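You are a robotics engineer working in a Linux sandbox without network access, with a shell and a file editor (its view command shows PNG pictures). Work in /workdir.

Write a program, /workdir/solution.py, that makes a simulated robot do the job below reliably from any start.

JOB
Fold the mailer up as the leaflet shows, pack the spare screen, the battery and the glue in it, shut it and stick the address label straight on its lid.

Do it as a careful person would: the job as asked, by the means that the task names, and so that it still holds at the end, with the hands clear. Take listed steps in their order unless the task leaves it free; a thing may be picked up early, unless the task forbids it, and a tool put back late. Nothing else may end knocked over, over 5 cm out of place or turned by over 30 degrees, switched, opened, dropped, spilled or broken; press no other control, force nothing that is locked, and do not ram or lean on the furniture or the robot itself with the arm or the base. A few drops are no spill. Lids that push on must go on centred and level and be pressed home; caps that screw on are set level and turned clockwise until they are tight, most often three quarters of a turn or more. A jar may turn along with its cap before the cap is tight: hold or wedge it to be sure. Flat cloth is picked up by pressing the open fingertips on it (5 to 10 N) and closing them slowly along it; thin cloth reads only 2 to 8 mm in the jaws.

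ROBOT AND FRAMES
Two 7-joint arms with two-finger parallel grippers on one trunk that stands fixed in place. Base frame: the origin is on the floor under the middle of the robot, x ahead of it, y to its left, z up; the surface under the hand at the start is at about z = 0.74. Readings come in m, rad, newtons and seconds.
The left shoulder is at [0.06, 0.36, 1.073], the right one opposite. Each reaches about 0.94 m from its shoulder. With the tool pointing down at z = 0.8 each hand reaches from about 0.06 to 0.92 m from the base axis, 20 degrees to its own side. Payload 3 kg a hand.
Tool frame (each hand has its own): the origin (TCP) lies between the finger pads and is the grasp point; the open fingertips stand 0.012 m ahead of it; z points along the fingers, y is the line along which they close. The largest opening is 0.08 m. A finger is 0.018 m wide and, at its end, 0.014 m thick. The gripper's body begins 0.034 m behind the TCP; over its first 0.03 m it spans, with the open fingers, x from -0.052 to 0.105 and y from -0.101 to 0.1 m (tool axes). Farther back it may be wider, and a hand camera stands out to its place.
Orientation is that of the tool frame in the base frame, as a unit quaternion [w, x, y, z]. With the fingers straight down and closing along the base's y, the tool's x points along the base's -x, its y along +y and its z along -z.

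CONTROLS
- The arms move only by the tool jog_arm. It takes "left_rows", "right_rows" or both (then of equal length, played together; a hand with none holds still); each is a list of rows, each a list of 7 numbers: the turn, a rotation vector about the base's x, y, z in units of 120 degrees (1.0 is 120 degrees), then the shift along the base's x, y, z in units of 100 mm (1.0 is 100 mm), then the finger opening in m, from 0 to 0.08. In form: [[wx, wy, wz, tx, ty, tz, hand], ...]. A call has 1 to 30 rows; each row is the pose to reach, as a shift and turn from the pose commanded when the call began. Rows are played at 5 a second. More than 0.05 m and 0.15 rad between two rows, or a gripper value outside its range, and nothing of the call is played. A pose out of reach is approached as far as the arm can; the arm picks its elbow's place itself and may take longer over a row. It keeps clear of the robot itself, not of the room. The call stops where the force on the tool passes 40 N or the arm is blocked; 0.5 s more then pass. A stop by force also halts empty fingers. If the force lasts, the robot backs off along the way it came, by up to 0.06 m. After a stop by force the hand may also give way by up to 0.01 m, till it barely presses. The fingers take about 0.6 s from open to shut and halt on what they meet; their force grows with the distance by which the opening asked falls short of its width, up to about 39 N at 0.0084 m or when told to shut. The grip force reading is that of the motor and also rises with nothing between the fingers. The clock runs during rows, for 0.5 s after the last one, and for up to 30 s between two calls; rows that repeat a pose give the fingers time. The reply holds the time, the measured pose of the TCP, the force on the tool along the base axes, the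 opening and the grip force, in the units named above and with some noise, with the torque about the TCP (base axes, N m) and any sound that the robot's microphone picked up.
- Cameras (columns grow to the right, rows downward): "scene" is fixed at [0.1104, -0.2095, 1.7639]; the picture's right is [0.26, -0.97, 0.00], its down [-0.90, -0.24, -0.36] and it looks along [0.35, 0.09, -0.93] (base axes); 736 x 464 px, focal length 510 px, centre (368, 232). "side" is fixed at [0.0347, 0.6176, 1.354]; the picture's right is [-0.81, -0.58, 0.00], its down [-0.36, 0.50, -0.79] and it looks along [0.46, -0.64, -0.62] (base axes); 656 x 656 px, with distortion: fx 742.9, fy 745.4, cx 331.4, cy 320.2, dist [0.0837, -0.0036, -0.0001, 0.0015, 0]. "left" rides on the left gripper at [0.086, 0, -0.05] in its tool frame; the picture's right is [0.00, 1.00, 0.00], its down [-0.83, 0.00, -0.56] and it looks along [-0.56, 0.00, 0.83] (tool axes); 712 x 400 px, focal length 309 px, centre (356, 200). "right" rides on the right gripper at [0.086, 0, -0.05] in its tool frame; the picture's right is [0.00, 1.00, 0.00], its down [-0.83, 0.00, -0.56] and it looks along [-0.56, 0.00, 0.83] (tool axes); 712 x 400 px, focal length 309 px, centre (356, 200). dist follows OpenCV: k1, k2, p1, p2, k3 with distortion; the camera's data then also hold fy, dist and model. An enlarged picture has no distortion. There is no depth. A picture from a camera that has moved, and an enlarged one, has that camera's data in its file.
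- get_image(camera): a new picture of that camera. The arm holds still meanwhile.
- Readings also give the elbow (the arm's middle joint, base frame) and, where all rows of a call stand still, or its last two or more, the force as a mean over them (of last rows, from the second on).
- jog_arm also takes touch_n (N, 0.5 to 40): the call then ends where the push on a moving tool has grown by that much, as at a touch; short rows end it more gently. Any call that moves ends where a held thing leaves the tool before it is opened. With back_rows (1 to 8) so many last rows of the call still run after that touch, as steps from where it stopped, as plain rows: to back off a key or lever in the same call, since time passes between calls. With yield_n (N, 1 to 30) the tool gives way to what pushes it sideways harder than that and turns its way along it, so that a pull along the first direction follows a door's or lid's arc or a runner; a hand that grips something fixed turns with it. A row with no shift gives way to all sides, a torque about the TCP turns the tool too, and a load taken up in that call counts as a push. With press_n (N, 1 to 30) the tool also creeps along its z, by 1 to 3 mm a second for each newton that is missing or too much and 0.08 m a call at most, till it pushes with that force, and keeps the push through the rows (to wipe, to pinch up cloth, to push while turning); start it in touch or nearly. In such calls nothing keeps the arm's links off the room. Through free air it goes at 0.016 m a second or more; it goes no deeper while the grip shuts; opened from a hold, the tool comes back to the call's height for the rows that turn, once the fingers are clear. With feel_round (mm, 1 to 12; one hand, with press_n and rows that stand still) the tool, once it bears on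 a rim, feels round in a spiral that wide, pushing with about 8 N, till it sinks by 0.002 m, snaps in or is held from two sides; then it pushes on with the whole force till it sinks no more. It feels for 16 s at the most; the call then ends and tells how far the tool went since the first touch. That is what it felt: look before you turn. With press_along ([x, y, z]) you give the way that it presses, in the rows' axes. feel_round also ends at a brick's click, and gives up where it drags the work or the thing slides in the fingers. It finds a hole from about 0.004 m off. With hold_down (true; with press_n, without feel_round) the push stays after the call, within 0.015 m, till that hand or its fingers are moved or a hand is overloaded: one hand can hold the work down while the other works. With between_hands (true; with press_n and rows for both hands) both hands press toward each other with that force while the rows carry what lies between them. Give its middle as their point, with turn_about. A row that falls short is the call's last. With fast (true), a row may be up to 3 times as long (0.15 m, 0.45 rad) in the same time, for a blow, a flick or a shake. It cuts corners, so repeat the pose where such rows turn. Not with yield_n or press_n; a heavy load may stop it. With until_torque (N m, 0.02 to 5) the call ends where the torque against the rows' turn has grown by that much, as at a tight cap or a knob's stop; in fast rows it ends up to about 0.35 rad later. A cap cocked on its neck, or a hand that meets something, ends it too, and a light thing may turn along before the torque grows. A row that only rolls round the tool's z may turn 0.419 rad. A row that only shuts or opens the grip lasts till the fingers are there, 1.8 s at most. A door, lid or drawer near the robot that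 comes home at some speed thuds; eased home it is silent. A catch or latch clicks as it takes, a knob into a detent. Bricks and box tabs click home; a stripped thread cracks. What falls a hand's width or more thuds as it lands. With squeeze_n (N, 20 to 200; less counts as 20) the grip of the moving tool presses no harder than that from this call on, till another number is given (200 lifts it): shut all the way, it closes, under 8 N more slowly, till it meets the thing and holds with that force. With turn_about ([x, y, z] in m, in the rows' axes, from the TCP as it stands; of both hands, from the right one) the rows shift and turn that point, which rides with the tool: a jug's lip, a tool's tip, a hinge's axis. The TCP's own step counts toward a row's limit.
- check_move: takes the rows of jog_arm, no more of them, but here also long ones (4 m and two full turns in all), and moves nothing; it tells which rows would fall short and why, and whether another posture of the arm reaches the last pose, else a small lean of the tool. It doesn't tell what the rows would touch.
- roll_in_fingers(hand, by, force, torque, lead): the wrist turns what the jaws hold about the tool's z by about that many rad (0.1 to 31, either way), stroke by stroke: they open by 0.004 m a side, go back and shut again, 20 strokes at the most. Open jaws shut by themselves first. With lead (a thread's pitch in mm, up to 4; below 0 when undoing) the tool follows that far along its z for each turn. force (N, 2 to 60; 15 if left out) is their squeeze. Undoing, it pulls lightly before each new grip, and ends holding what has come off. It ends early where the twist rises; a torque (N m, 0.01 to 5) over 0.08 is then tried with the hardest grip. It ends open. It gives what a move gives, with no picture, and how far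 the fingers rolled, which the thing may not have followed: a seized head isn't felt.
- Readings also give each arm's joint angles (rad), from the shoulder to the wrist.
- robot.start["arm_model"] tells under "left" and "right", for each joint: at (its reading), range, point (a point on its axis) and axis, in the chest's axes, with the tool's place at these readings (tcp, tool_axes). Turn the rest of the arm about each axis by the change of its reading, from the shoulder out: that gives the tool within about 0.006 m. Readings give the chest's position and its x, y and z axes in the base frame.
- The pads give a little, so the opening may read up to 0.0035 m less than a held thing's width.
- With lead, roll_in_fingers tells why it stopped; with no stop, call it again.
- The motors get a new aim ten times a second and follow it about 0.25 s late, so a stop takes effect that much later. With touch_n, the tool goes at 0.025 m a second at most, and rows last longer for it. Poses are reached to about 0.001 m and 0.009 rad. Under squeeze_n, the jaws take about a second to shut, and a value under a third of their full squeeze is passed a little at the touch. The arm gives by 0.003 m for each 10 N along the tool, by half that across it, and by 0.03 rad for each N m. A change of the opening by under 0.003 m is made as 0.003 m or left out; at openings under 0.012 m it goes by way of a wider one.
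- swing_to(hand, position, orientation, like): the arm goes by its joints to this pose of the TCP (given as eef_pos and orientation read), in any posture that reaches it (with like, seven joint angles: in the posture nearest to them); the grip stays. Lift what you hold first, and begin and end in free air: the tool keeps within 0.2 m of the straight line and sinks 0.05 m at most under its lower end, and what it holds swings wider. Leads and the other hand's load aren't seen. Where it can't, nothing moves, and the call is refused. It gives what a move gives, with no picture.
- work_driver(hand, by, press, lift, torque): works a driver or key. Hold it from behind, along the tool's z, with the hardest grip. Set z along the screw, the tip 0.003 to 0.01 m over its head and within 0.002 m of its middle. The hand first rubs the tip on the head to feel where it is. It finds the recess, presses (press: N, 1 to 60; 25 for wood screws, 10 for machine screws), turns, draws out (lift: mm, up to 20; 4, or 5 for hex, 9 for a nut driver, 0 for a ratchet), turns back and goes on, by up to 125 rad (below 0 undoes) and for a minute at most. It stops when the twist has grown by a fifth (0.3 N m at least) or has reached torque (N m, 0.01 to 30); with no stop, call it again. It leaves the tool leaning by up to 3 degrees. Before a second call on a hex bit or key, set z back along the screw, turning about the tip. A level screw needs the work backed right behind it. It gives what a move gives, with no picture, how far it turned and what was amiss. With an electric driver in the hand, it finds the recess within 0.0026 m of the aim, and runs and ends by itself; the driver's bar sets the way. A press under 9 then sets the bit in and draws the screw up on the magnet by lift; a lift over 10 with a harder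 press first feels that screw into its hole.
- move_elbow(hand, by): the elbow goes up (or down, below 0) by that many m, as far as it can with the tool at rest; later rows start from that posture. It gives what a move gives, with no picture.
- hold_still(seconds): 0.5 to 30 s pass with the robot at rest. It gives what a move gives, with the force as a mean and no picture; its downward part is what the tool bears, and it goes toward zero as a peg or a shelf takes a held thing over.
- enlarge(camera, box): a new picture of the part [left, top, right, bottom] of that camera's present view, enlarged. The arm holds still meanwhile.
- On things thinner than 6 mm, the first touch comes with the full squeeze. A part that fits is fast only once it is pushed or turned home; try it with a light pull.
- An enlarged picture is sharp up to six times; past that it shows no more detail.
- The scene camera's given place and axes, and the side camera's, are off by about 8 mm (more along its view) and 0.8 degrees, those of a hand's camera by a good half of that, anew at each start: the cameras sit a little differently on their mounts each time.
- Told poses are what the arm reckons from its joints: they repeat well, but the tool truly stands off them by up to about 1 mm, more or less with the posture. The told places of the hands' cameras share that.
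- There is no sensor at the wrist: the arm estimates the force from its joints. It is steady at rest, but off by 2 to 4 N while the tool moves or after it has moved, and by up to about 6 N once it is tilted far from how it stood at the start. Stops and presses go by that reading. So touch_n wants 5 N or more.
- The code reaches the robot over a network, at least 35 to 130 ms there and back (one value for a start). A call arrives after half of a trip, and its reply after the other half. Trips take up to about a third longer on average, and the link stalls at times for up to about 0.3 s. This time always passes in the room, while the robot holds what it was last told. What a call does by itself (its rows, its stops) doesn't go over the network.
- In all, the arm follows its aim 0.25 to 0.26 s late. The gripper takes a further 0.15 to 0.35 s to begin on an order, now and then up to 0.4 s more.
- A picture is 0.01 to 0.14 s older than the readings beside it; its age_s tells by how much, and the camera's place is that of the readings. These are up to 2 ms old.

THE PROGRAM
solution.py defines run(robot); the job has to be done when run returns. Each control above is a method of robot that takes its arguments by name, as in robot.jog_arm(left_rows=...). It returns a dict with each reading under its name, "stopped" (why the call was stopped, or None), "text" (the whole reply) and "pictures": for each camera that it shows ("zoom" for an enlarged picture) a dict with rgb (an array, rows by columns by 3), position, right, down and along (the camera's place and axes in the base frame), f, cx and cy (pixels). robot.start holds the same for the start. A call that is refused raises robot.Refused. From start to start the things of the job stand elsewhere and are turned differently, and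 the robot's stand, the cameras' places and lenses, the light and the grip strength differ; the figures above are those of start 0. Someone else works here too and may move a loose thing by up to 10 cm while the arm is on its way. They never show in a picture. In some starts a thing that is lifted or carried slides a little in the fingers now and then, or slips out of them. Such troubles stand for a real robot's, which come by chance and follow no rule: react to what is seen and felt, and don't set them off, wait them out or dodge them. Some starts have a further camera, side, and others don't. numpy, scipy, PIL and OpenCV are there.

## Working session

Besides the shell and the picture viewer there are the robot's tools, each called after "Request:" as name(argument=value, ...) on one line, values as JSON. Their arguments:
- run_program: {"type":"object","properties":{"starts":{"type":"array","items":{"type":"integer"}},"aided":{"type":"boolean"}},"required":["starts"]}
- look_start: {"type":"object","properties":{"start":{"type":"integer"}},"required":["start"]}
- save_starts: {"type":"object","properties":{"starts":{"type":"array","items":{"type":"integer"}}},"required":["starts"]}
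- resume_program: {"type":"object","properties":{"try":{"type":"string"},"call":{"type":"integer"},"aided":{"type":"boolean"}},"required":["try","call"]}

Start 0 reads:
time_s: 0.0
left_eef_pos: [0.4812, 0.0633, 1.0219]
left_orientation: [0.0, -0.001, 1.0, 0.0]
left_contact_force: [0.0, 0.0, 0.0]
left_wrist_torque: [0.0, 0.0, 0.0]
left_opening: 0.0799
left_gripper_force: 0.1
left_joint angles: [0.529, -0.04, 0.084, 2.25, 0.003, 0.93, 0.613]
left_elbow: [0.1171, 0.3191, 1.3919]
right_eef_pos: [0.5578, -0.3124, 0.9875]
right_orientation: [0.0, -0.001, 1.0, 0.0]
right_contact_force: [0.0, 0.0, 0.0]
right_wrist_torque: [0.0, 0.0, 0.0]
right_opening: 0.0799
right_gripper_force: 0.0
right_joint angles: [0.079, -0.031, 0.017, 2.34, 0.0, 0.834, 0.094]
right_elbow: [0.1321, -0.3529, 1.391]
chest position: [0.0, 0.0001, 1.073]
chest axes: [[1.0, 0.0004, 0.0], [-0.0004, 1.0, 0.0], [0.0, 0.0, 1.0]]
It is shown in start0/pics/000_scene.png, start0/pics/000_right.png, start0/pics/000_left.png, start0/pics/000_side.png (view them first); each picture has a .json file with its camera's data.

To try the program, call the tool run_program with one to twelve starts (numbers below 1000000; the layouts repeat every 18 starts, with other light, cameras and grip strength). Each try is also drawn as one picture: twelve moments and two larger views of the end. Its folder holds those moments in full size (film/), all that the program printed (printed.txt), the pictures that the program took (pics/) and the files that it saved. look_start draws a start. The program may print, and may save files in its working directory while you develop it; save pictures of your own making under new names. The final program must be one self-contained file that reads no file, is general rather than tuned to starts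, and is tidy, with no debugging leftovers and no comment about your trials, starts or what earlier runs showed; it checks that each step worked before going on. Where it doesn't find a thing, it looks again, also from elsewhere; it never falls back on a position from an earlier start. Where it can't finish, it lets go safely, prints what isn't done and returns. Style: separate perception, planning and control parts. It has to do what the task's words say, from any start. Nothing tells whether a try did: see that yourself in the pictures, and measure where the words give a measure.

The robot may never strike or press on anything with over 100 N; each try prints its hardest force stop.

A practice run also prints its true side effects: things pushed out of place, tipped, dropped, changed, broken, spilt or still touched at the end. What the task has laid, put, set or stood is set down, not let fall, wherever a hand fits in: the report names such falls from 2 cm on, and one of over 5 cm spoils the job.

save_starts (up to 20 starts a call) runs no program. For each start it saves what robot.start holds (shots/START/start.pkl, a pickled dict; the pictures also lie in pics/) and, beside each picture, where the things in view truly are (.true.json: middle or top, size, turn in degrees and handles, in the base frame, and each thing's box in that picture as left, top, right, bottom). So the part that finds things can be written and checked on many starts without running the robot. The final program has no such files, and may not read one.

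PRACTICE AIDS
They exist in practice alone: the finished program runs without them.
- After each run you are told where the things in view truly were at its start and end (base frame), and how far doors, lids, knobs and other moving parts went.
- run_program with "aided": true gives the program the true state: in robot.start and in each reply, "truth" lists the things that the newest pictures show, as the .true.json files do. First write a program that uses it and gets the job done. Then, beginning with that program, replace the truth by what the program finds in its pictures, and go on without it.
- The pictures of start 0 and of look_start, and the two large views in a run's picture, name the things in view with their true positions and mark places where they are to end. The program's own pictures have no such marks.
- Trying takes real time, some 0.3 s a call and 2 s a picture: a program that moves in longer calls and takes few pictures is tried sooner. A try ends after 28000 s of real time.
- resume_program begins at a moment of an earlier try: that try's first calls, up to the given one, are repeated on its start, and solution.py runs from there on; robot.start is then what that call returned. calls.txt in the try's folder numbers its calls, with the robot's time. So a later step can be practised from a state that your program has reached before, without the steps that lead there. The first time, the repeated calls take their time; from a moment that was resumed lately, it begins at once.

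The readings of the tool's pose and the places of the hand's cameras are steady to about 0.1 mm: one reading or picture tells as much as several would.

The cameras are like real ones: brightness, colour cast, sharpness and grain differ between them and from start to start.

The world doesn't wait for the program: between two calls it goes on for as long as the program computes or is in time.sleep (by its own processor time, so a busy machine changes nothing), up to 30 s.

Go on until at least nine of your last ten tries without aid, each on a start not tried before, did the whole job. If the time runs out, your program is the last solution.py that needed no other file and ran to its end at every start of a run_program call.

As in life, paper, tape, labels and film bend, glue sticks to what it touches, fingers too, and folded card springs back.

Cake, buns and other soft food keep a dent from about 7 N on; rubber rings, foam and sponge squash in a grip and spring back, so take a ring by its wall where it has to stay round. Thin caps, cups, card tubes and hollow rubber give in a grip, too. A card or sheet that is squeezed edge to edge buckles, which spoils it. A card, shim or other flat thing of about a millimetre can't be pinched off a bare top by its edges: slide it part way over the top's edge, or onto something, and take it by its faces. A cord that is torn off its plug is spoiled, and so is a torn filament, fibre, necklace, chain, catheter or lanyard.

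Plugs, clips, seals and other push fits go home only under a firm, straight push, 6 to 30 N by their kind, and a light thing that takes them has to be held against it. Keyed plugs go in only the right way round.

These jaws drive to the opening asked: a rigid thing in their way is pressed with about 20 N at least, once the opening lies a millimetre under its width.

```bash
cd /workdir; ls -laR . | head -60; cat start0/pics/*.json; nproc; free -g; python3 -c "import sys,numpy,scipy,cv2,PIL;print(sys.version,numpy.__version__,scipy.__version__,cv2.__version__,PIL.__version__)"; pip list 2>/dev/null
```

```text
.:
total 16
drwxr-xr-x  4 agent agent 4096 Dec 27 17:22 .
drwxr-xr-x 22 root  root  4096 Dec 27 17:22 ..
drwxr-xr-x  2 agent agent 4096 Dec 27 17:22 pics
drwxr-xr-x  3 agent agent 4096 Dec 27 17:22 start0

./pics:
total 8
drwxr-xr-x 2 agent agent 4096 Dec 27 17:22 .
drwxr-xr-x 4 agent agent 4096 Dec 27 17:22 ..

./start0:
total 12
drwxr-xr-x 3 agent agent 4096 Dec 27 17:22 .
drwxr-xr-x 4 agent agent 4096 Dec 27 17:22 ..
drwxr-xr-x 2 agent agent 4096 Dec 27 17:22 pics

./start0/pics:
total 1820
drwxr-xr-x 2 agent agent   4096 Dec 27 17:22 .
drwxr-xr-x 3 agent agent   4096 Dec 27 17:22 ..
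-rw-r--r-- 1 agent agent    196 Jan  1  1970 000_left.json
-rw-r--r-- 1 agent agent 396891 Jan  1  1970 000_left.png
-rw-r--r-- 1 agent agent    197 Jan  1  1970 000_right.json
-rw-r--r-- 1 agent agent 410210 Jan  1  1970 000_right.png
-rw-r--r-- 1 agent agent    193 Jan  1  1970 000_scene.json
-rw-r--r-- 1 agent agent 497367 Jan  1  1970 000_scene.png
-rw-r--r-- 1 agent agent    277 Jan  1  1970 000_side.json
-rw-r--r-- 1 agent agent 524540 Jan  1  1970 000_side.png
{"position": [0.3953, 0.0625, 1.0723], "right": [-0.001, 1.0, -0.0017], "down": [0.8265, 0.0018, 0.5629], "along": [0.5629, -0.0008, -0.8265], "f": 309.0, "cx": 356.0, "cy": 200.0, "age_s": 0.141}{"position": [0.4709, -0.3124, 1.0382], "right": [-0.0009, 1.0, -0.0011], "down": [0.8271, 0.0013, 0.562], "along": [0.5621, -0.0003, -0.8271], "f": 309.0, "cx": 356.0, "cy": 200.0, "age_s": 0.129}{"position": [0.1104, -0.2095, 1.7639], "right": [0.2587, -0.966, 0.0], "down": [-0.9, -0.241, -0.3632], "along": [0.3509, 0.094, -0.9317], "f": 510.3, "cx": 368.0, "cy": 232.0, "age_s": 0.126}{"position": [0.0347, 0.6176, 1.354], "right": [-0.8149, -0.5797, 0.0], "down": [-0.3573, 0.5022, -0.7875], "along": [0.4565, -0.6417, -0.6163], "f": 742.9, "cx": 331.4, "cy": 320.2, "fy": 745.4, "dist": [0.0837, -0.0036, -0.0001, 0.0015, 0], "model": "radial", "age_s": 0.126}2
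               total        used        free      shared  buff/cache   available
Mem:               3           0           3           0           0           3
Swap:              0           0           0
3.13.15 (main, Aug  5 2026, 12:25:43) [GCC 15.3.0] 2.3.5 1.16.1 4.12.0 12.3.0
```

View /workdir/start0/pics/000_scene.png

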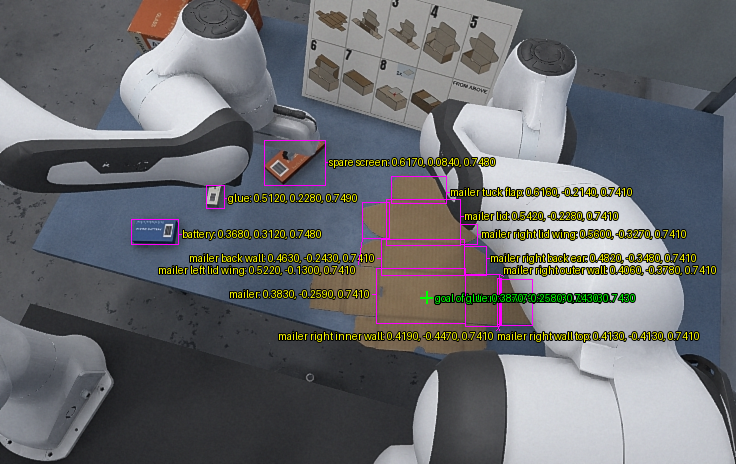

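View /workdir/start0/pics/000_side.png

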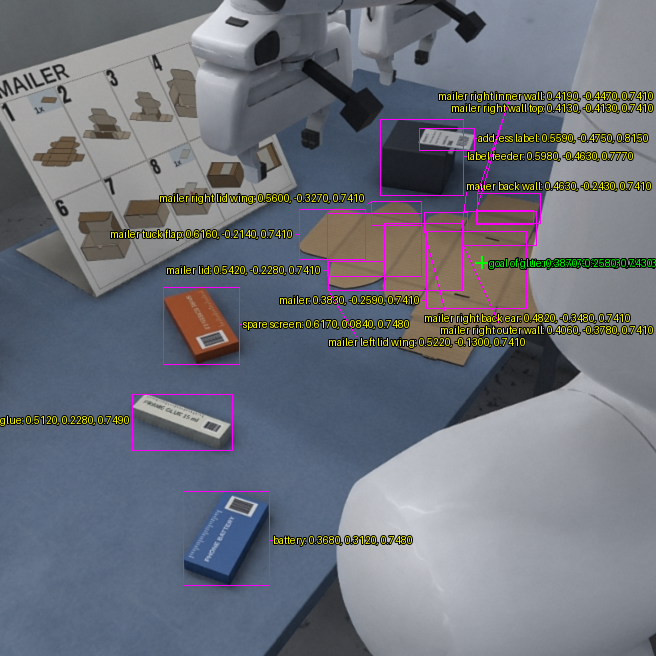

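View /workdir/start0/pics/000_left.png

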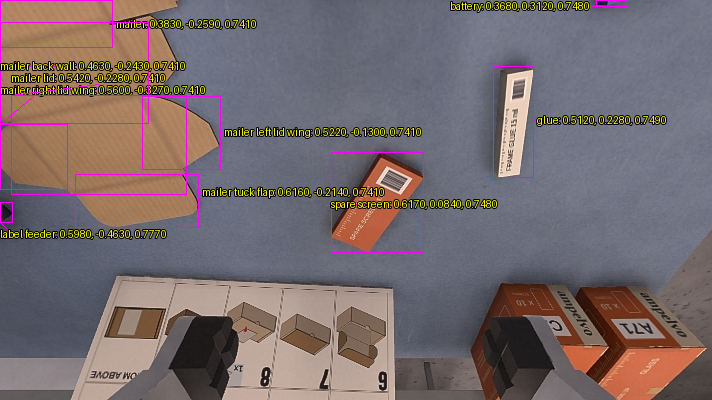

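View /workdir/start0/pics/000_right.png

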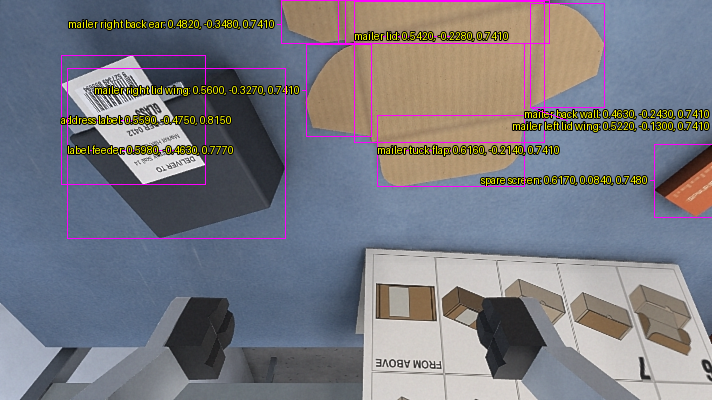

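Request:
save_starts(starts=[0,1,2,3,4,5,6,7,8,9,10,11,12,13,14,15,16,17])

```text
shots/0: start.pkl, pics/000_scene.true.json, pics/000_right.true.json, pics/000_left.true.json, pics/000_side.true.json
shots/1: start.pkl, pics/000_scene.true.json, pics/000_right.true.json, pics/000_left.true.json, pics/000_side.true.json
shots/2: start.pkl, pics/000_scene.true.json, pics/000_right.true.json, pics/000_left.true.json, pics/000_side.true.json
shots/3: start.pkl, pics/000_scene.true.json, pics/000_right.true.json, pics/000_left.true.json, pics/000_side.true.json
shots/4: start.pkl, pics/000_scene.true.json, pics/000_right.true.json, pics/000_left.true.json, pics/000_side.true.json
shots/5: start.pkl, pics/000_scene.true.json, pics/000_right.true.json, pics/000_left.true.json, pics/000_side.true.json
shots/6: start.pkl, pics/000_scene.true.json, pics/000_right.true.json, pics/000_left.true.json, pics/000_side.true.json
shots/7: start.pkl, pics/000_scene.true.json, pics/000_right.true.json, pics/000_left.true.json, pics/000_side.true.json
shots/8: start.pkl, pics/000_scene.true.json, pics/000_right.true.json, pics/000_left.true.json, pics/000_side.true.json
shots/9: start.pkl, pics/000_scene.true.json, pics/000_right.true.json, pics/000_left.true.json, pics/000_side.true.json
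shots/10: start.pkl, pics/000_scene.true.json, pics/000_right.true.json, pics/000_left.true.json, pics/000_side.true.json
shots/11: start.pkl, pics/000_scene.true.json, pics/000_right.true.json, pics/000_left.true.json, pics/000_side.true.json
shots/12: start.pkl, pics/000_scene.true.json, pics/000_right.true.json, pics/000_left.true.json, pics/000_side.true.json
shots/13: start.pkl, pics/000_scene.true.json, pics/000_right.true.json, pics/000_left.true.json, pics/000_side.true.json
shots/14: start.pkl, pics/000_scene.true.json, pics/000_right.true.json, pics/000_left.true.json, pics/000_side.true.json
shots/15: start.pkl, pics/000_scene.true.json, pics/000_right.true.json, pics/000_left.true.json, pics/000_side.true.json
shots/16: start.pkl, pics/000_scene.true.json, pics/000_right.true.json, pics/000_left.true.json, pics/000_side.true.json
shots/17: start.pkl, pics/000_scene.true.json, pics/000_right.true.json, pics/000_left.true.json, pics/000_side.true.json
```

```bash
cd /workdir; ls shots/0 shots/0/pics; for f in shots/0/pics/*.true.json; do echo $f; cat $f; echo; done; python3 -c "
import pickle
s=pickle.load(open('shots/0/start.pkl','rb'))
for k,v in s.items():
    if k=='pictures':
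        for c,p in v.items(): print(c,{kk:(vv.shape if kk=='rgb' else vv) for kk,vv in p.items()})
    else: print(k,repr(v))
"
```

```text
shots/0:
pics
start.pkl

shots/0/pics:
000_left.json
000_left.png
000_left.true.json
000_right.json
000_right.png
000_right.true.json
000_scene.json
000_scene.png
000_scene.true.json
000_side.json
000_side.png
000_side.true.json
shots/0/pics/000_left.true.json
{"time_s": 0.0, "things": [{"name": "mailer", "centre": [0.383, -0.259, 0.741], "size": [0.176, 0.098, 0.003], "yaw": -79.0, "tilt": 0, "foot_top_z": [0.74, 0.743], "box": [0, 0, 112, 47]}, {"name": "spare screen", "centre": [0.617, 0.084, 0.748], "size": [0.132, 0.058, 0.016], "yaw": 152.0, "tilt": 0, "foot_top_z": [0.74, 0.756], "box": [331, 152, 423, 252]}, {"name": "mailer inside", "top": [0.387, -0.258, 0.743], "size": [0.132, 0.071], "yaw": -79.0}, {"name": "battery", "centre": [0.368, 0.312, 0.748], "size": [0.085, 0.048, 0.016], "yaw": -76.0, "tilt": 0, "foot_top_z": [0.74, 0.756], "box": [596, 0, 627, 6]}, {"name": "glue", "centre": [0.512, 0.228, 0.749], "size": [0.115, 0.024, 0.018], "yaw": -170.0, "tilt": 0, "foot_top_z": [0.74, 0.758], "box": [493, 66, 533, 177]}, {"name": "address label", "centre": [0.559, -0.475, 0.815], "size": [0.06, 0.085, 0.0], "yaw": -72.0, "tilt": 0, "foot_top_z": [0.814, 0.816]}, {"name": "mailer right lid wing", "centre": [0.56, -0.327, 0.741], "handles": [[0.573, -0.35, 0.741]], "moves": "turns", "axis": [-0.98, -0.19, 0.0], "pivot": [0.554, -0.304, 0.741], "now": 0.0, "shut_open": [90.0, 0.0], "box": [0, 124, 67, 189]}, {"name": "mailer right back ear", "centre": [0.482, -0.348, 0.741], "handles": [[0.481, -0.364, 0.741]], "moves": "turns", "axis": [-0.98, -0.19, 0.0], "pivot": [0.48, -0.327, 0.741], "now": 0.0, "shut_open": [90.0, 0.0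]}, {"name": "mailer lid", "centre": [0.542, -0.228, 0.741], "moves": "turns", "axis": [0.19, -0.98, 0.0], "pivot": [0.495, -0.237, 0.741], "now": -0.0, "shut_open": [90.0, 0.0], "box": [11, 95, 186, 194]}, {"name": "label feeder", "centre": [0.598, -0.463, 0.777], "size": [0.12, 0.118, 0.075], "yaw": -72.0, "tilt": 0, "foot_top_z": [0.74, 0.815], "box": [0, 202, 12, 222]}, {"name": "mailer tuck flap", "centre": [0.616, -0.214, 0.741], "handles": [[0.637, -0.21, 0.741]], "moves": "turns", "axis": [0.19, -0.98, 0.0], "pivot": [0.588, -0.219, 0.741], "now": -0.0, "shut_open": [90.0, 0.0], "box": [75, 174, 198, 227]}, {"name": "mailer back wall", "centre": [0.463, -0.243, 0.741], "moves": "turns", "axis": [0.19, -0.98, 0.0], "pivot": [0.431, -0.25, 0.741], "now": -0.0, "shut_open": [90.0, 0.0], "box": [0, 22, 148, 123]}, {"name": "mailer right outer wall", "centre": [0.406, -0.378, 0.741], "moves": "turns", "axis": [-0.98, -0.19, 0.0], "pivot": [0.4, -0.346, 0.741], "now": -0.0, "shut_open": [90.0, 0.0]}, {"name": "mailer right wall top", "centre": [0.413, -0.413, 0.741], "moves": "turns", "axis": [-0.98, -0.19, 0.0], "pivot": [0.412, -0.409, 0.741], "now": -0.0, "shut_open": [90.0, 0.0]}, {"name": "mailer left lid wing", "centre": [0.522, -0.13, 0.741], "handles": [[0.526, -0.104, 0.741]], "moves": "turns", "axis": [0.98, 0.19, 0.0], "pivot": [0.525, -0.153, 0.741], "now": 0.0, "shut_open": [90.0, 0.0], "box": [142, 96, 220, 169]}, {"name": "mailer right inner wall", "centre": [0.419, -0.447, 0.741], "handles": [[0.424, -0.471, 0.741]], "moves": "turns", "axis": [-0.98, -0.19, 0.0], "pivot": [0.413, -0.416, 0.741], "now": -0.0, "shut_open": [90.0, 0.0]}]}
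shots/0/pics/000_right.true.json
{"time_s": 0.0, "things": [{"name": "mailer", "centre": [0.383, -0.259, 0.741], "size": [0.176, 0.098, 0.003], "yaw": -79.0, "tilt": 0, "foot_top_z": [0.74, 0.743]}, {"name": "spare screen", "centre": [0.617, 0.084, 0.748], "size": [0.132, 0.058, 0.016], "yaw": 152.0, "tilt": 0, "foot_top_z": [0.74, 0.756], "box": [654, 144, 712, 217]}, {"name": "mailer inside", "top": [0.387, -0.258, 0.743], "size": [0.132, 0.071], "yaw": -79.0}, {"name": "battery", "centre": [0.368, 0.312, 0.748], "size": [0.085, 0.048, 0.016], "yaw": -76.0, "tilt": 0, "foot_top_z": [0.74, 0.756]}, {"name": "glue", "centre": [0.512, 0.228, 0.749], "size": [0.115, 0.024, 0.018], "yaw": -170.0, "tilt": 0, "foot_top_z": [0.74, 0.758]}, {"name": "address label", "centre": [0.559, -0.475, 0.815], "size": [0.06, 0.085, 0.0], "yaw": -72.0, "tilt": 0, "foot_top_z": [0.814, 0.816], "box": [61, 55, 205, 184]}, {"name": "mailer right lid wing", "centre": [0.56, -0.327, 0.741], "handles": [[0.573, -0.35, 0.741]], "moves": "turns", "axis": [-0.98, -0.19, 0.0], "pivot": [0.554, -0.304, 0.741], "now": 0.0, "shut_open": [90.0, 0.0], "box": [306, 44, 371, 136]}, {"name": "mailer right back ear", "centre": [0.482, -0.348, 0.741], "handles": [[0.481, -0.364, 0.741]], "moves": "turns", "axis": [-0.98, -0.19, 0.0], "pivot": [0.48, -0.327, 0.741], "now": 0.0, "shut_open": [90.0, 0.0], "box": [281, 0, 345, 43]}, {"name": "mailer lid", "centre": [0.542, -0.228, 0.741], "moves": "turns", "axis": [0.19, -0.98, 0.0], "pivot": [0.495, -0.237, 0.741], "now": -0.0, "shut_open": [90.0, 0.0], "box": [354, 1, 544, 142]}, {"name": "label feeder", "centre": [0.598, -0.463, 0.777], "size": [0.12, 0.118, 0.075], "yaw": -72.0, "tilt": 0, "foot_top_z": [0.74, 0.815], "box": [67, 68, 285, 238]}, {"name": "mailer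 tuck flap", "centre": [0.616, -0.214, 0.741], "handles": [[0.637, -0.21, 0.741]], "moves": "turns", "axis": [0.19, -0.98, 0.0], "pivot": [0.588, -0.219, 0.741], "now": -0.0, "shut_open": [90.0, 0.0], "box": [377, 115, 524, 186]}, {"name": "mailer back wall", "centre": [0.463, -0.243, 0.741], "moves": "turns", "axis": [0.19, -0.98, 0.0], "pivot": [0.431, -0.25, 0.741], "now": -0.0, "shut_open": [90.0, 0.0], "box": [338, 0, 549, 43]}, {"name": "mailer right outer wall", "centre": [0.406, -0.378, 0.741], "moves": "turns", "axis": [-0.98, -0.19, 0.0], "pivot": [0.4, -0.346, 0.741], "now": -0.0, "shut_open": [90.0, 0.0]}, {"name": "mailer right wall top", "centre": [0.413, -0.413, 0.741], "moves": "turns", "axis": [-0.98, -0.19, 0.0], "pivot": [0.412, -0.409, 0.741], "now": -0.0, "shut_open": [90.0, 0.0]}, {"name": "mailer left lid wing", "centre": [0.522, -0.13, 0.741], "handles": [[0.526, -0.104, 0.741]], "moves": "turns", "axis": [0.98, 0.19, 0.0], "pivot": [0.525, -0.153, 0.741], "now": 0.0, "shut_open": [90.0, 0.0], "box": [530, 3, 604, 107]}, {"name": "mailer right inner wall", "centre": [0.419, -0.447, 0.741], "handles": [[0.424, -0.471, 0.741]], "moves": "turns", "axis": [-0.98, -0.19, 0.0], "pivot": [0.413, -0.416, 0.741], "now": -0.0, "shut_open": [90.0, 0.0]}]}
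shots/0/pics/000_scene.true.json
{"time_s": 0.0, "things": [{"name": "mailer", "centre": [0.383, -0.259, 0.741], "size": [0.176, 0.098, 0.003], "yaw": -79.0, "tilt": 0, "foot_top_z": [0.74, 0.743], "box": [376, 268, 465, 323]}, {"name": "spare screen", "centre": [0.617, 0.084, 0.748], "size": [0.132, 0.058, 0.016], "yaw": 152.0, "tilt": 0, "foot_top_z": [0.74, 0.756], "box": [264, 140, 325, 185]}, {"name": "mailer inside", "top": [0.387, -0.258, 0.743], "size": [0.132, 0.071], "yaw": -79.0}, {"name": "battery", "centre": [0.368, 0.312, 0.748], "size": [0.085, 0.048, 0.016], "yaw": -76.0, "tilt": 0, "foot_top_z": [0.74, 0.756], "box": [131, 219, 178, 244]}, {"name": "glue", "centre": [0.512, 0.228, 0.749], "size": [0.115, 0.024, 0.018], "yaw": -170.0, "tilt": 0, "foot_top_z": [0.74, 0.758], "box": [206, 185, 224, 208]}, {"name": "address label", "centre": [0.559, -0.475, 0.815], "size": [0.06, 0.085, 0.0], "yaw": -72.0, "tilt": 0, "foot_top_z": [0.814, 0.816]}, {"name": "mailer right lid wing", "centre": [0.56, -0.327, 0.741], "handles": [[0.573, -0.35, 0.741]], "moves": "turns", "axis": [-0.98, -0.19, 0.0], "pivot": [0.554, -0.304, 0.741], "now": 0.0, "shut_open": [90.0, 0.0], "box": [460, 224, 477, 244]}, {"name": "mailer right back ear", "centre": [0.482, -0.348, 0.741], "handles": [[0.481, -0.364, 0.741]], "moves": "turns", "axis": [-0.98, -0.19, 0.0], "pivot": [0.48, -0.327, 0.741], "now": 0.0, "shut_open": [90.0, 0.0], "box": [464, 246, 486, 275]}, {"name": "mailer lid", "centre": [0.542, -0.228, 0.741], "moves": "turns", "axis": [0.19, -0.98, 0.0], "pivot": [0.495, -0.237, 0.741], "now": -0.0, "shut_open": [90.0, 0.0], "box": [386, 199, 460, 245]}, {"name": "label feeder", "centre": [0.598, -0.463, 0.777], "size": [0.12, 0.118, 0.075], "yaw": -72.0, "tilt": 0, "foot_top_z":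 [0.74, 0.815]}, {"name": "mailer tuck flap", "centre": [0.616, -0.214, 0.741], "handles": [[0.637, -0.21, 0.741]], "moves": "turns", "axis": [0.19, -0.98, 0.0], "pivot": [0.588, -0.219, 0.741], "now": -0.0, "shut_open": [90.0, 0.0], "box": [391, 176, 446, 203]}, {"name": "mailer back wall", "centre": [0.463, -0.243, 0.741], "moves": "turns", "axis": [0.19, -0.98, 0.0], "pivot": [0.431, -0.25, 0.741], "now": -0.0, "shut_open": [90.0, 0.0], "box": [381, 239, 464, 275]}, {"name": "mailer right outer wall", "centre": [0.406, -0.378, 0.741], "moves": "turns", "axis": [-0.98, -0.19, 0.0], "pivot": [0.4, -0.346, 0.741], "now": -0.0, "shut_open": [90.0, 0.0], "box": [465, 274, 499, 326]}, {"name": "mailer right wall top", "centre": [0.413, -0.413, 0.741], "moves": "turns", "axis": [-0.98, -0.19, 0.0], "pivot": [0.412, -0.409, 0.741], "now": -0.0, "shut_open": [90.0, 0.0], "box": [497, 278, 501, 324]}, {"name": "mailer left lid wing", "centre": [0.522, -0.13, 0.741], "handles": [[0.526, -0.104, 0.741]], "moves": "turns", "axis": [0.98, 0.19, 0.0], "pivot": [0.525, -0.153, 0.741], "now": 0.0, "shut_open": [90.0, 0.0], "box": [362, 202, 389, 238]}, {"name": "mailer right inner wall", "centre": [0.419, -0.447, 0.741], "handles": [[0.424, -0.471, 0.741]], "moves": "turns", "axis": [-0.98, -0.19, 0.0], "pivot": [0.413, -0.416, 0.741], "now": -0.0, "shut_open": [90.0, 0.0], "box": [500, 279, 532, 325]}]}
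shots/0/pics/000_side.true.json
{"time_s": 0.0, "things": [{"name": "mailer", "centre": [0.383, -0.259, 0.741], "size": [0.176, 0.098, 0.003], "yaw": -79.0, "tilt": 0, "foot_top_z": [0.74, 0.743], "box": [426, 231, 526, 308]}, {"name": "spare screen", "centre": [0.617, 0.084, 0.748], "size": [0.132, 0.058, 0.016], "yaw": 152.0, "tilt": 0, "foot_top_z": [0.74, 0.756], "box": [163, 287, 239, 364]}, {"name": "mailer inside", "top": [0.387, -0.258, 0.743], "size": [0.132, 0.071], "yaw": -79.0}, {"name": "battery", "centre": [0.368, 0.312, 0.748], "size": [0.085, 0.048, 0.016], "yaw": -76.0, "tilt": 0, "foot_top_z": [0.74, 0.756], "box": [183, 491, 269, 585]}, {"name": "glue", "centre": [0.512, 0.228, 0.749], "size": [0.115, 0.024, 0.018], "yaw": -170.0, "tilt": 0, "foot_top_z": [0.74, 0.758], "box": [132, 394, 232, 450]}, {"name": "address label", "centre": [0.559, -0.475, 0.815], "size": [0.06, 0.085, 0.0], "yaw": -72.0, "tilt": 0, "foot_top_z": [0.814, 0.816], "box": [419, 128, 474, 150]}, {"name": "mailer right lid wing", "centre": [0.56, -0.327, 0.741], "handles": [[0.573, -0.35, 0.741]], "moves": "turns", "axis": [-0.98, -0.19, 0.0], "pivot": [0.554, -0.304, 0.741], "now": 0.0, "shut_open": [90.0, 0.0], "box": [371, 201, 421, 225]}, {"name": "mailer right back ear", "centre": [0.482, -0.348, 0.741], "handles": [[0.481, -0.364, 0.741]], "moves": "turns", "axis": [-0.98, -0.19, 0.0], "pivot": [0.48, -0.327, 0.741], "now": 0.0, "shut_open": [90.0, 0.0], "box": [424, 212, 467, 231]}, {"name": "mailer lid", "centre": [0.542, -0.228, 0.741], "moves": "turns", "axis": [0.19, -0.98, 0.0], "pivot": [0.495, -0.237, 0.741], "now": -0.0, "shut_open": [90.0, 0.0], "box": [327, 213, 421, 276]}, {"name": "label feeder", "centre": [0.598, -0.463, 0.777], "size": [0.12, 0.118, 0.075], "yaw":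 -72.0, "tilt": 0, "foot_top_z": [0.74, 0.815], "box": [380, 119, 463, 195]}, {"name": "mailer tuck flap", "centre": [0.616, -0.214, 0.741], "handles": [[0.637, -0.21, 0.741]], "moves": "turns", "axis": [0.19, -0.98, 0.0], "pivot": [0.588, -0.219, 0.741], "now": -0.0, "shut_open": [90.0, 0.0], "box": [299, 209, 365, 259]}, {"name": "mailer back wall", "centre": [0.463, -0.243, 0.741], "moves": "turns", "axis": [0.19, -0.98, 0.0], "pivot": [0.431, -0.25, 0.741], "now": -0.0, "shut_open": [90.0, 0.0], "box": [384, 223, 462, 290]}, {"name": "mailer right outer wall", "centre": [0.406, -0.378, 0.741], "moves": "turns", "axis": [-0.98, -0.19, 0.0], "pivot": [0.4, -0.346, 0.741], "now": -0.0, "shut_open": [90.0, 0.0], "box": [463, 211, 536, 245]}, {"name": "mailer right wall top", "centre": [0.413, -0.413, 0.741], "moves": "turns", "axis": [-0.98, -0.19, 0.0], "pivot": [0.412, -0.409, 0.741], "now": -0.0, "shut_open": [90.0, 0.0], "box": [476, 210, 533, 224]}, {"name": "mailer left lid wing", "centre": [0.522, -0.13, 0.741], "handles": [[0.526, -0.104, 0.741]], "moves": "turns", "axis": [0.98, 0.19, 0.0], "pivot": [0.525, -0.153, 0.741], "now": 0.0, "shut_open": [90.0, 0.0], "box": [328, 261, 384, 290]}, {"name": "mailer right inner wall", "centre": [0.419, -0.447, 0.741], "handles": [[0.424, -0.471, 0.741]], "moves": "turns", "axis": [-0.98, -0.19, 0.0], "pivot": [0.413, -0.416, 0.741], "now": -0.0, "shut_open": [90.0, 0.0], "box": [477, 193, 540, 223]}]}
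stopped None
text 'time_s: 0.0\nleft_eef_pos: [0.4812, 0.0633, 1.0219]\nleft_orientation: [0.0, -0.001, 1.0, 0.0]\nleft_contact_force: [0.0, 0.0, 0.0]\nleft_wrist_torque: [0.0, 0.0, 0.0]\nleft_opening: 0.0799\nleft_gripper_force: 0.1\nleft_joint angles: [0.529, -0.04, 0.084, 2.25, 0.003, 0.93, 0.613]\nleft_elbow: [0.1171, 0.3191, 1.3919]\nright_eef_pos: [0.5578, -0.3124, 0.9875]\nright_orientation: [0.0, -0.001, 1.0, 0.0]\nright_contact_force: [0.0, 0.0, 0.0]\nright_wrist_torque: [0.0, 0.0, 0.0]\nright_opening: 0.0799\nright_gripper_force: 0.0\nright_joint angles: [0.079, -0.031, 0.017, 2.34, 0.0, 0.834, 0.094]\nright_elbow: [0.1321, -0.3529, 1.391]\nchest position: [0.0, 0.0001, 1.073]\nchest axes: [[1.0, 0.0004, 0.0], [-0.0004, 1.0, 0.0], [0.0, 0.0, 1.0]]'
time_s 0.0
left_eef_pos [0.4812, 0.0633, 1.0219]
left_orientation [0.0, -0.001, 1.0, 0.0]
left_contact_force [0.0, 0.0, 0.0]
left_wrist_torque [0.0, 0.0, 0.0]
left_opening 0.0799
left_gripper_force 0.1
left_joint angles [0.529, -0.04, 0.084, 2.25, 0.003, 0.93, 0.613]
left_elbow [0.1171, 0.3191, 1.3919]
right_eef_pos [0.5578, -0.3124, 0.9875]
right_orientation [0.0, -0.001, 1.0, 0.0]
right_contact_force [0.0, 0.0, 0.0]
right_wrist_torque [0.0, 0.0, 0.0]
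right_opening 0.0799
right_gripper_force 0.0
right_joint angles [0.079, -0.031, 0.017, 2.34, 0.0, 0.834, 0.094]
right_elbow [0.1321, -0.3529, 1.391]
chest position [0.0, 0.0001, 1.073]
chest axes [[1.0, 0.0004, 0.0], [-0.0004, 1.0, 0.0], [0.0, 0.0, 1.0]]
scene {'position': array([ 0.1104, -0.2095,  1.7639]), 'right': array([ 0.2587, -0.966 ,  0.    ]), 'down': array([-0.9   , -0.241 , -0.3632]), 'along': array([ 0.3509,  0.094 , -0.9317]), 'f': 510.3, 'cx': 368.0, 'cy': 232.0, 'age_s': 0.126, 'rgb': (464, 736, 3)}
right {'position': array([ 0.4709, -0.3124,  1.0382]), 'right': array([-9.0e-04,  1.0e+00, -1.1e-03]), 'down': array([0.8271, 0.0013, 0.562 ]), 'along': array([ 5.621e-01, -3.000e-04, -8.271e-01]), 'f': 309.0, 'cx': 356.0, 'cy': 200.0, 'age_s': 0.129, 'rgb': (400, 712, 3)}
left {'position': array([0.3953, 0.0625, 1.0723]), 'right': array([-0.001 ,  1.    , -0.0017]), 'down': array([0.8265, 0.0018, 0.5629]), 'along': array([ 5.629e-01, -8.000e-04, -8.265e-01]), 'f': 309.0, 'cx': 356.0, 'cy': 200.0, 'age_s': 0.141, 'rgb': (400, 712, 3)}
side {'position': array([0.0347, 0.6176, 1.354 ]), 'right': array([-0.8149, -0.5797,  0.    ]), 'down': array([-0.3573,  0.5022, -0.7875]), 'along': array([ 0.4565, -0.6417, -0.6163]), 'f': 742.9, 'cx': 331.4, 'cy': 320.2, 'fy': 745.4, 'dist': array([ 0.0837, -0.0036, -0.0001,  0.0015,  0.    ]), 'model': 'radial', 'age_s': 0.126, 'rgb': (656, 656, 3)}
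arm_model {'left': {'at': [0.52901, -0.03944, 0.08465, 2.25025, 0.00436, 0.92974, 0.61191], 'range': [[-2.86234, 2.86234], [-1.72788, 1.72788], [-2.86234, 2.86234], [0.10472, 3.03687], [-2.86234, 2.86234], [-0.57596, 3.12414], [-3.64774, 2.07694]], 'point': [[0.06, 0.36, 0.0], [0.06, 0.36, 0.0], [0.0492, 0.3663, 0.3158], [0.1166, 0.3188, 0.319], [0.409, 0.1136, 0.1558], [0.409, 0.1136, 0.1558], [0.4812, 0.063, 0.0489]], 'axis': [[0.0, 0.0, -1.0], [0.5046, 0.8633, 0.0], [0.0341, -0.0199, -0.9992], [0.5758, 0.8176, 0.0033], [-0.6569, 0.4602, 0.5973], [0.5736, 0.8191, -0.0001], [-0.0008, 0.0007, 1.0]], 'slides': [False, False, False, False, False, False, False], 'tcp': [0.4813, 0.0629, -0.0511], 'tool_axes': [[-1.0, -0.001, -0.0008], [-0.001, 1.0, -0.0007], [0.0008, -0.0007, -1.0]]}, 'right': {'at': [0.07767, -0.03229, 0.0171, 2.33996, 0.00052, 0.83444, 0.09372], 'range': [[-2.86234, 2.86234], [-1.72788, 1.72788], [-2.86234, 2.86234], [0.10472, 3.03687], [-2.86234, 2.86234], [-0.57596, 3.12414], [-3.64774, 2.07694]], 'point': [[0.06, -0.36, 0.0], [0.06, -0.36, 0.0], [0.0498, -0.3608, 0.3158], [0.1319, -0.353, 0.3185], [0.4702, -0.3209, 0.1215], [0.4702, -0.3209, 0.1215], [0.5578, -0.3126, 0.0145]], 'axis': [[0.0, 0.0, 1.0], [-0.0776, 0.997, 0.0], [-0.0321, -0.0025, 0.9995], [-0.0947, 0.9955, -0.0006], [0.7373, 0.0698, -0.672], [-0.0943, 0.9955, -0.0001], [-0.0006, -0.0002, -1.0]], 'slides': [False, False, False, False, False, False, False], 'tcp': [0.5577, -0.3127, -0.0855], 'tool_axes': [[-1.0, -0.0007, 0.0006], [-0.0007, 1.0, -0.0002], [-0.0006, -0.0002, -1.0]]}}
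```

```bash
cd /workdir; python3 -c "
from PIL import Image
for name,rng in (('a',range(0,9)),('b',range(9,18))):
    M=Image.new('RGB',(736*3,464*3))
    for j,i in enumerate(rng):
        M.paste(Image.open(f'shots/{i}/pics/000_scene.png'),((j%3)*736,(j//3)*464))
    M.save(f'pics/scene_{name}.png')
"
```

```text
(no output)
```

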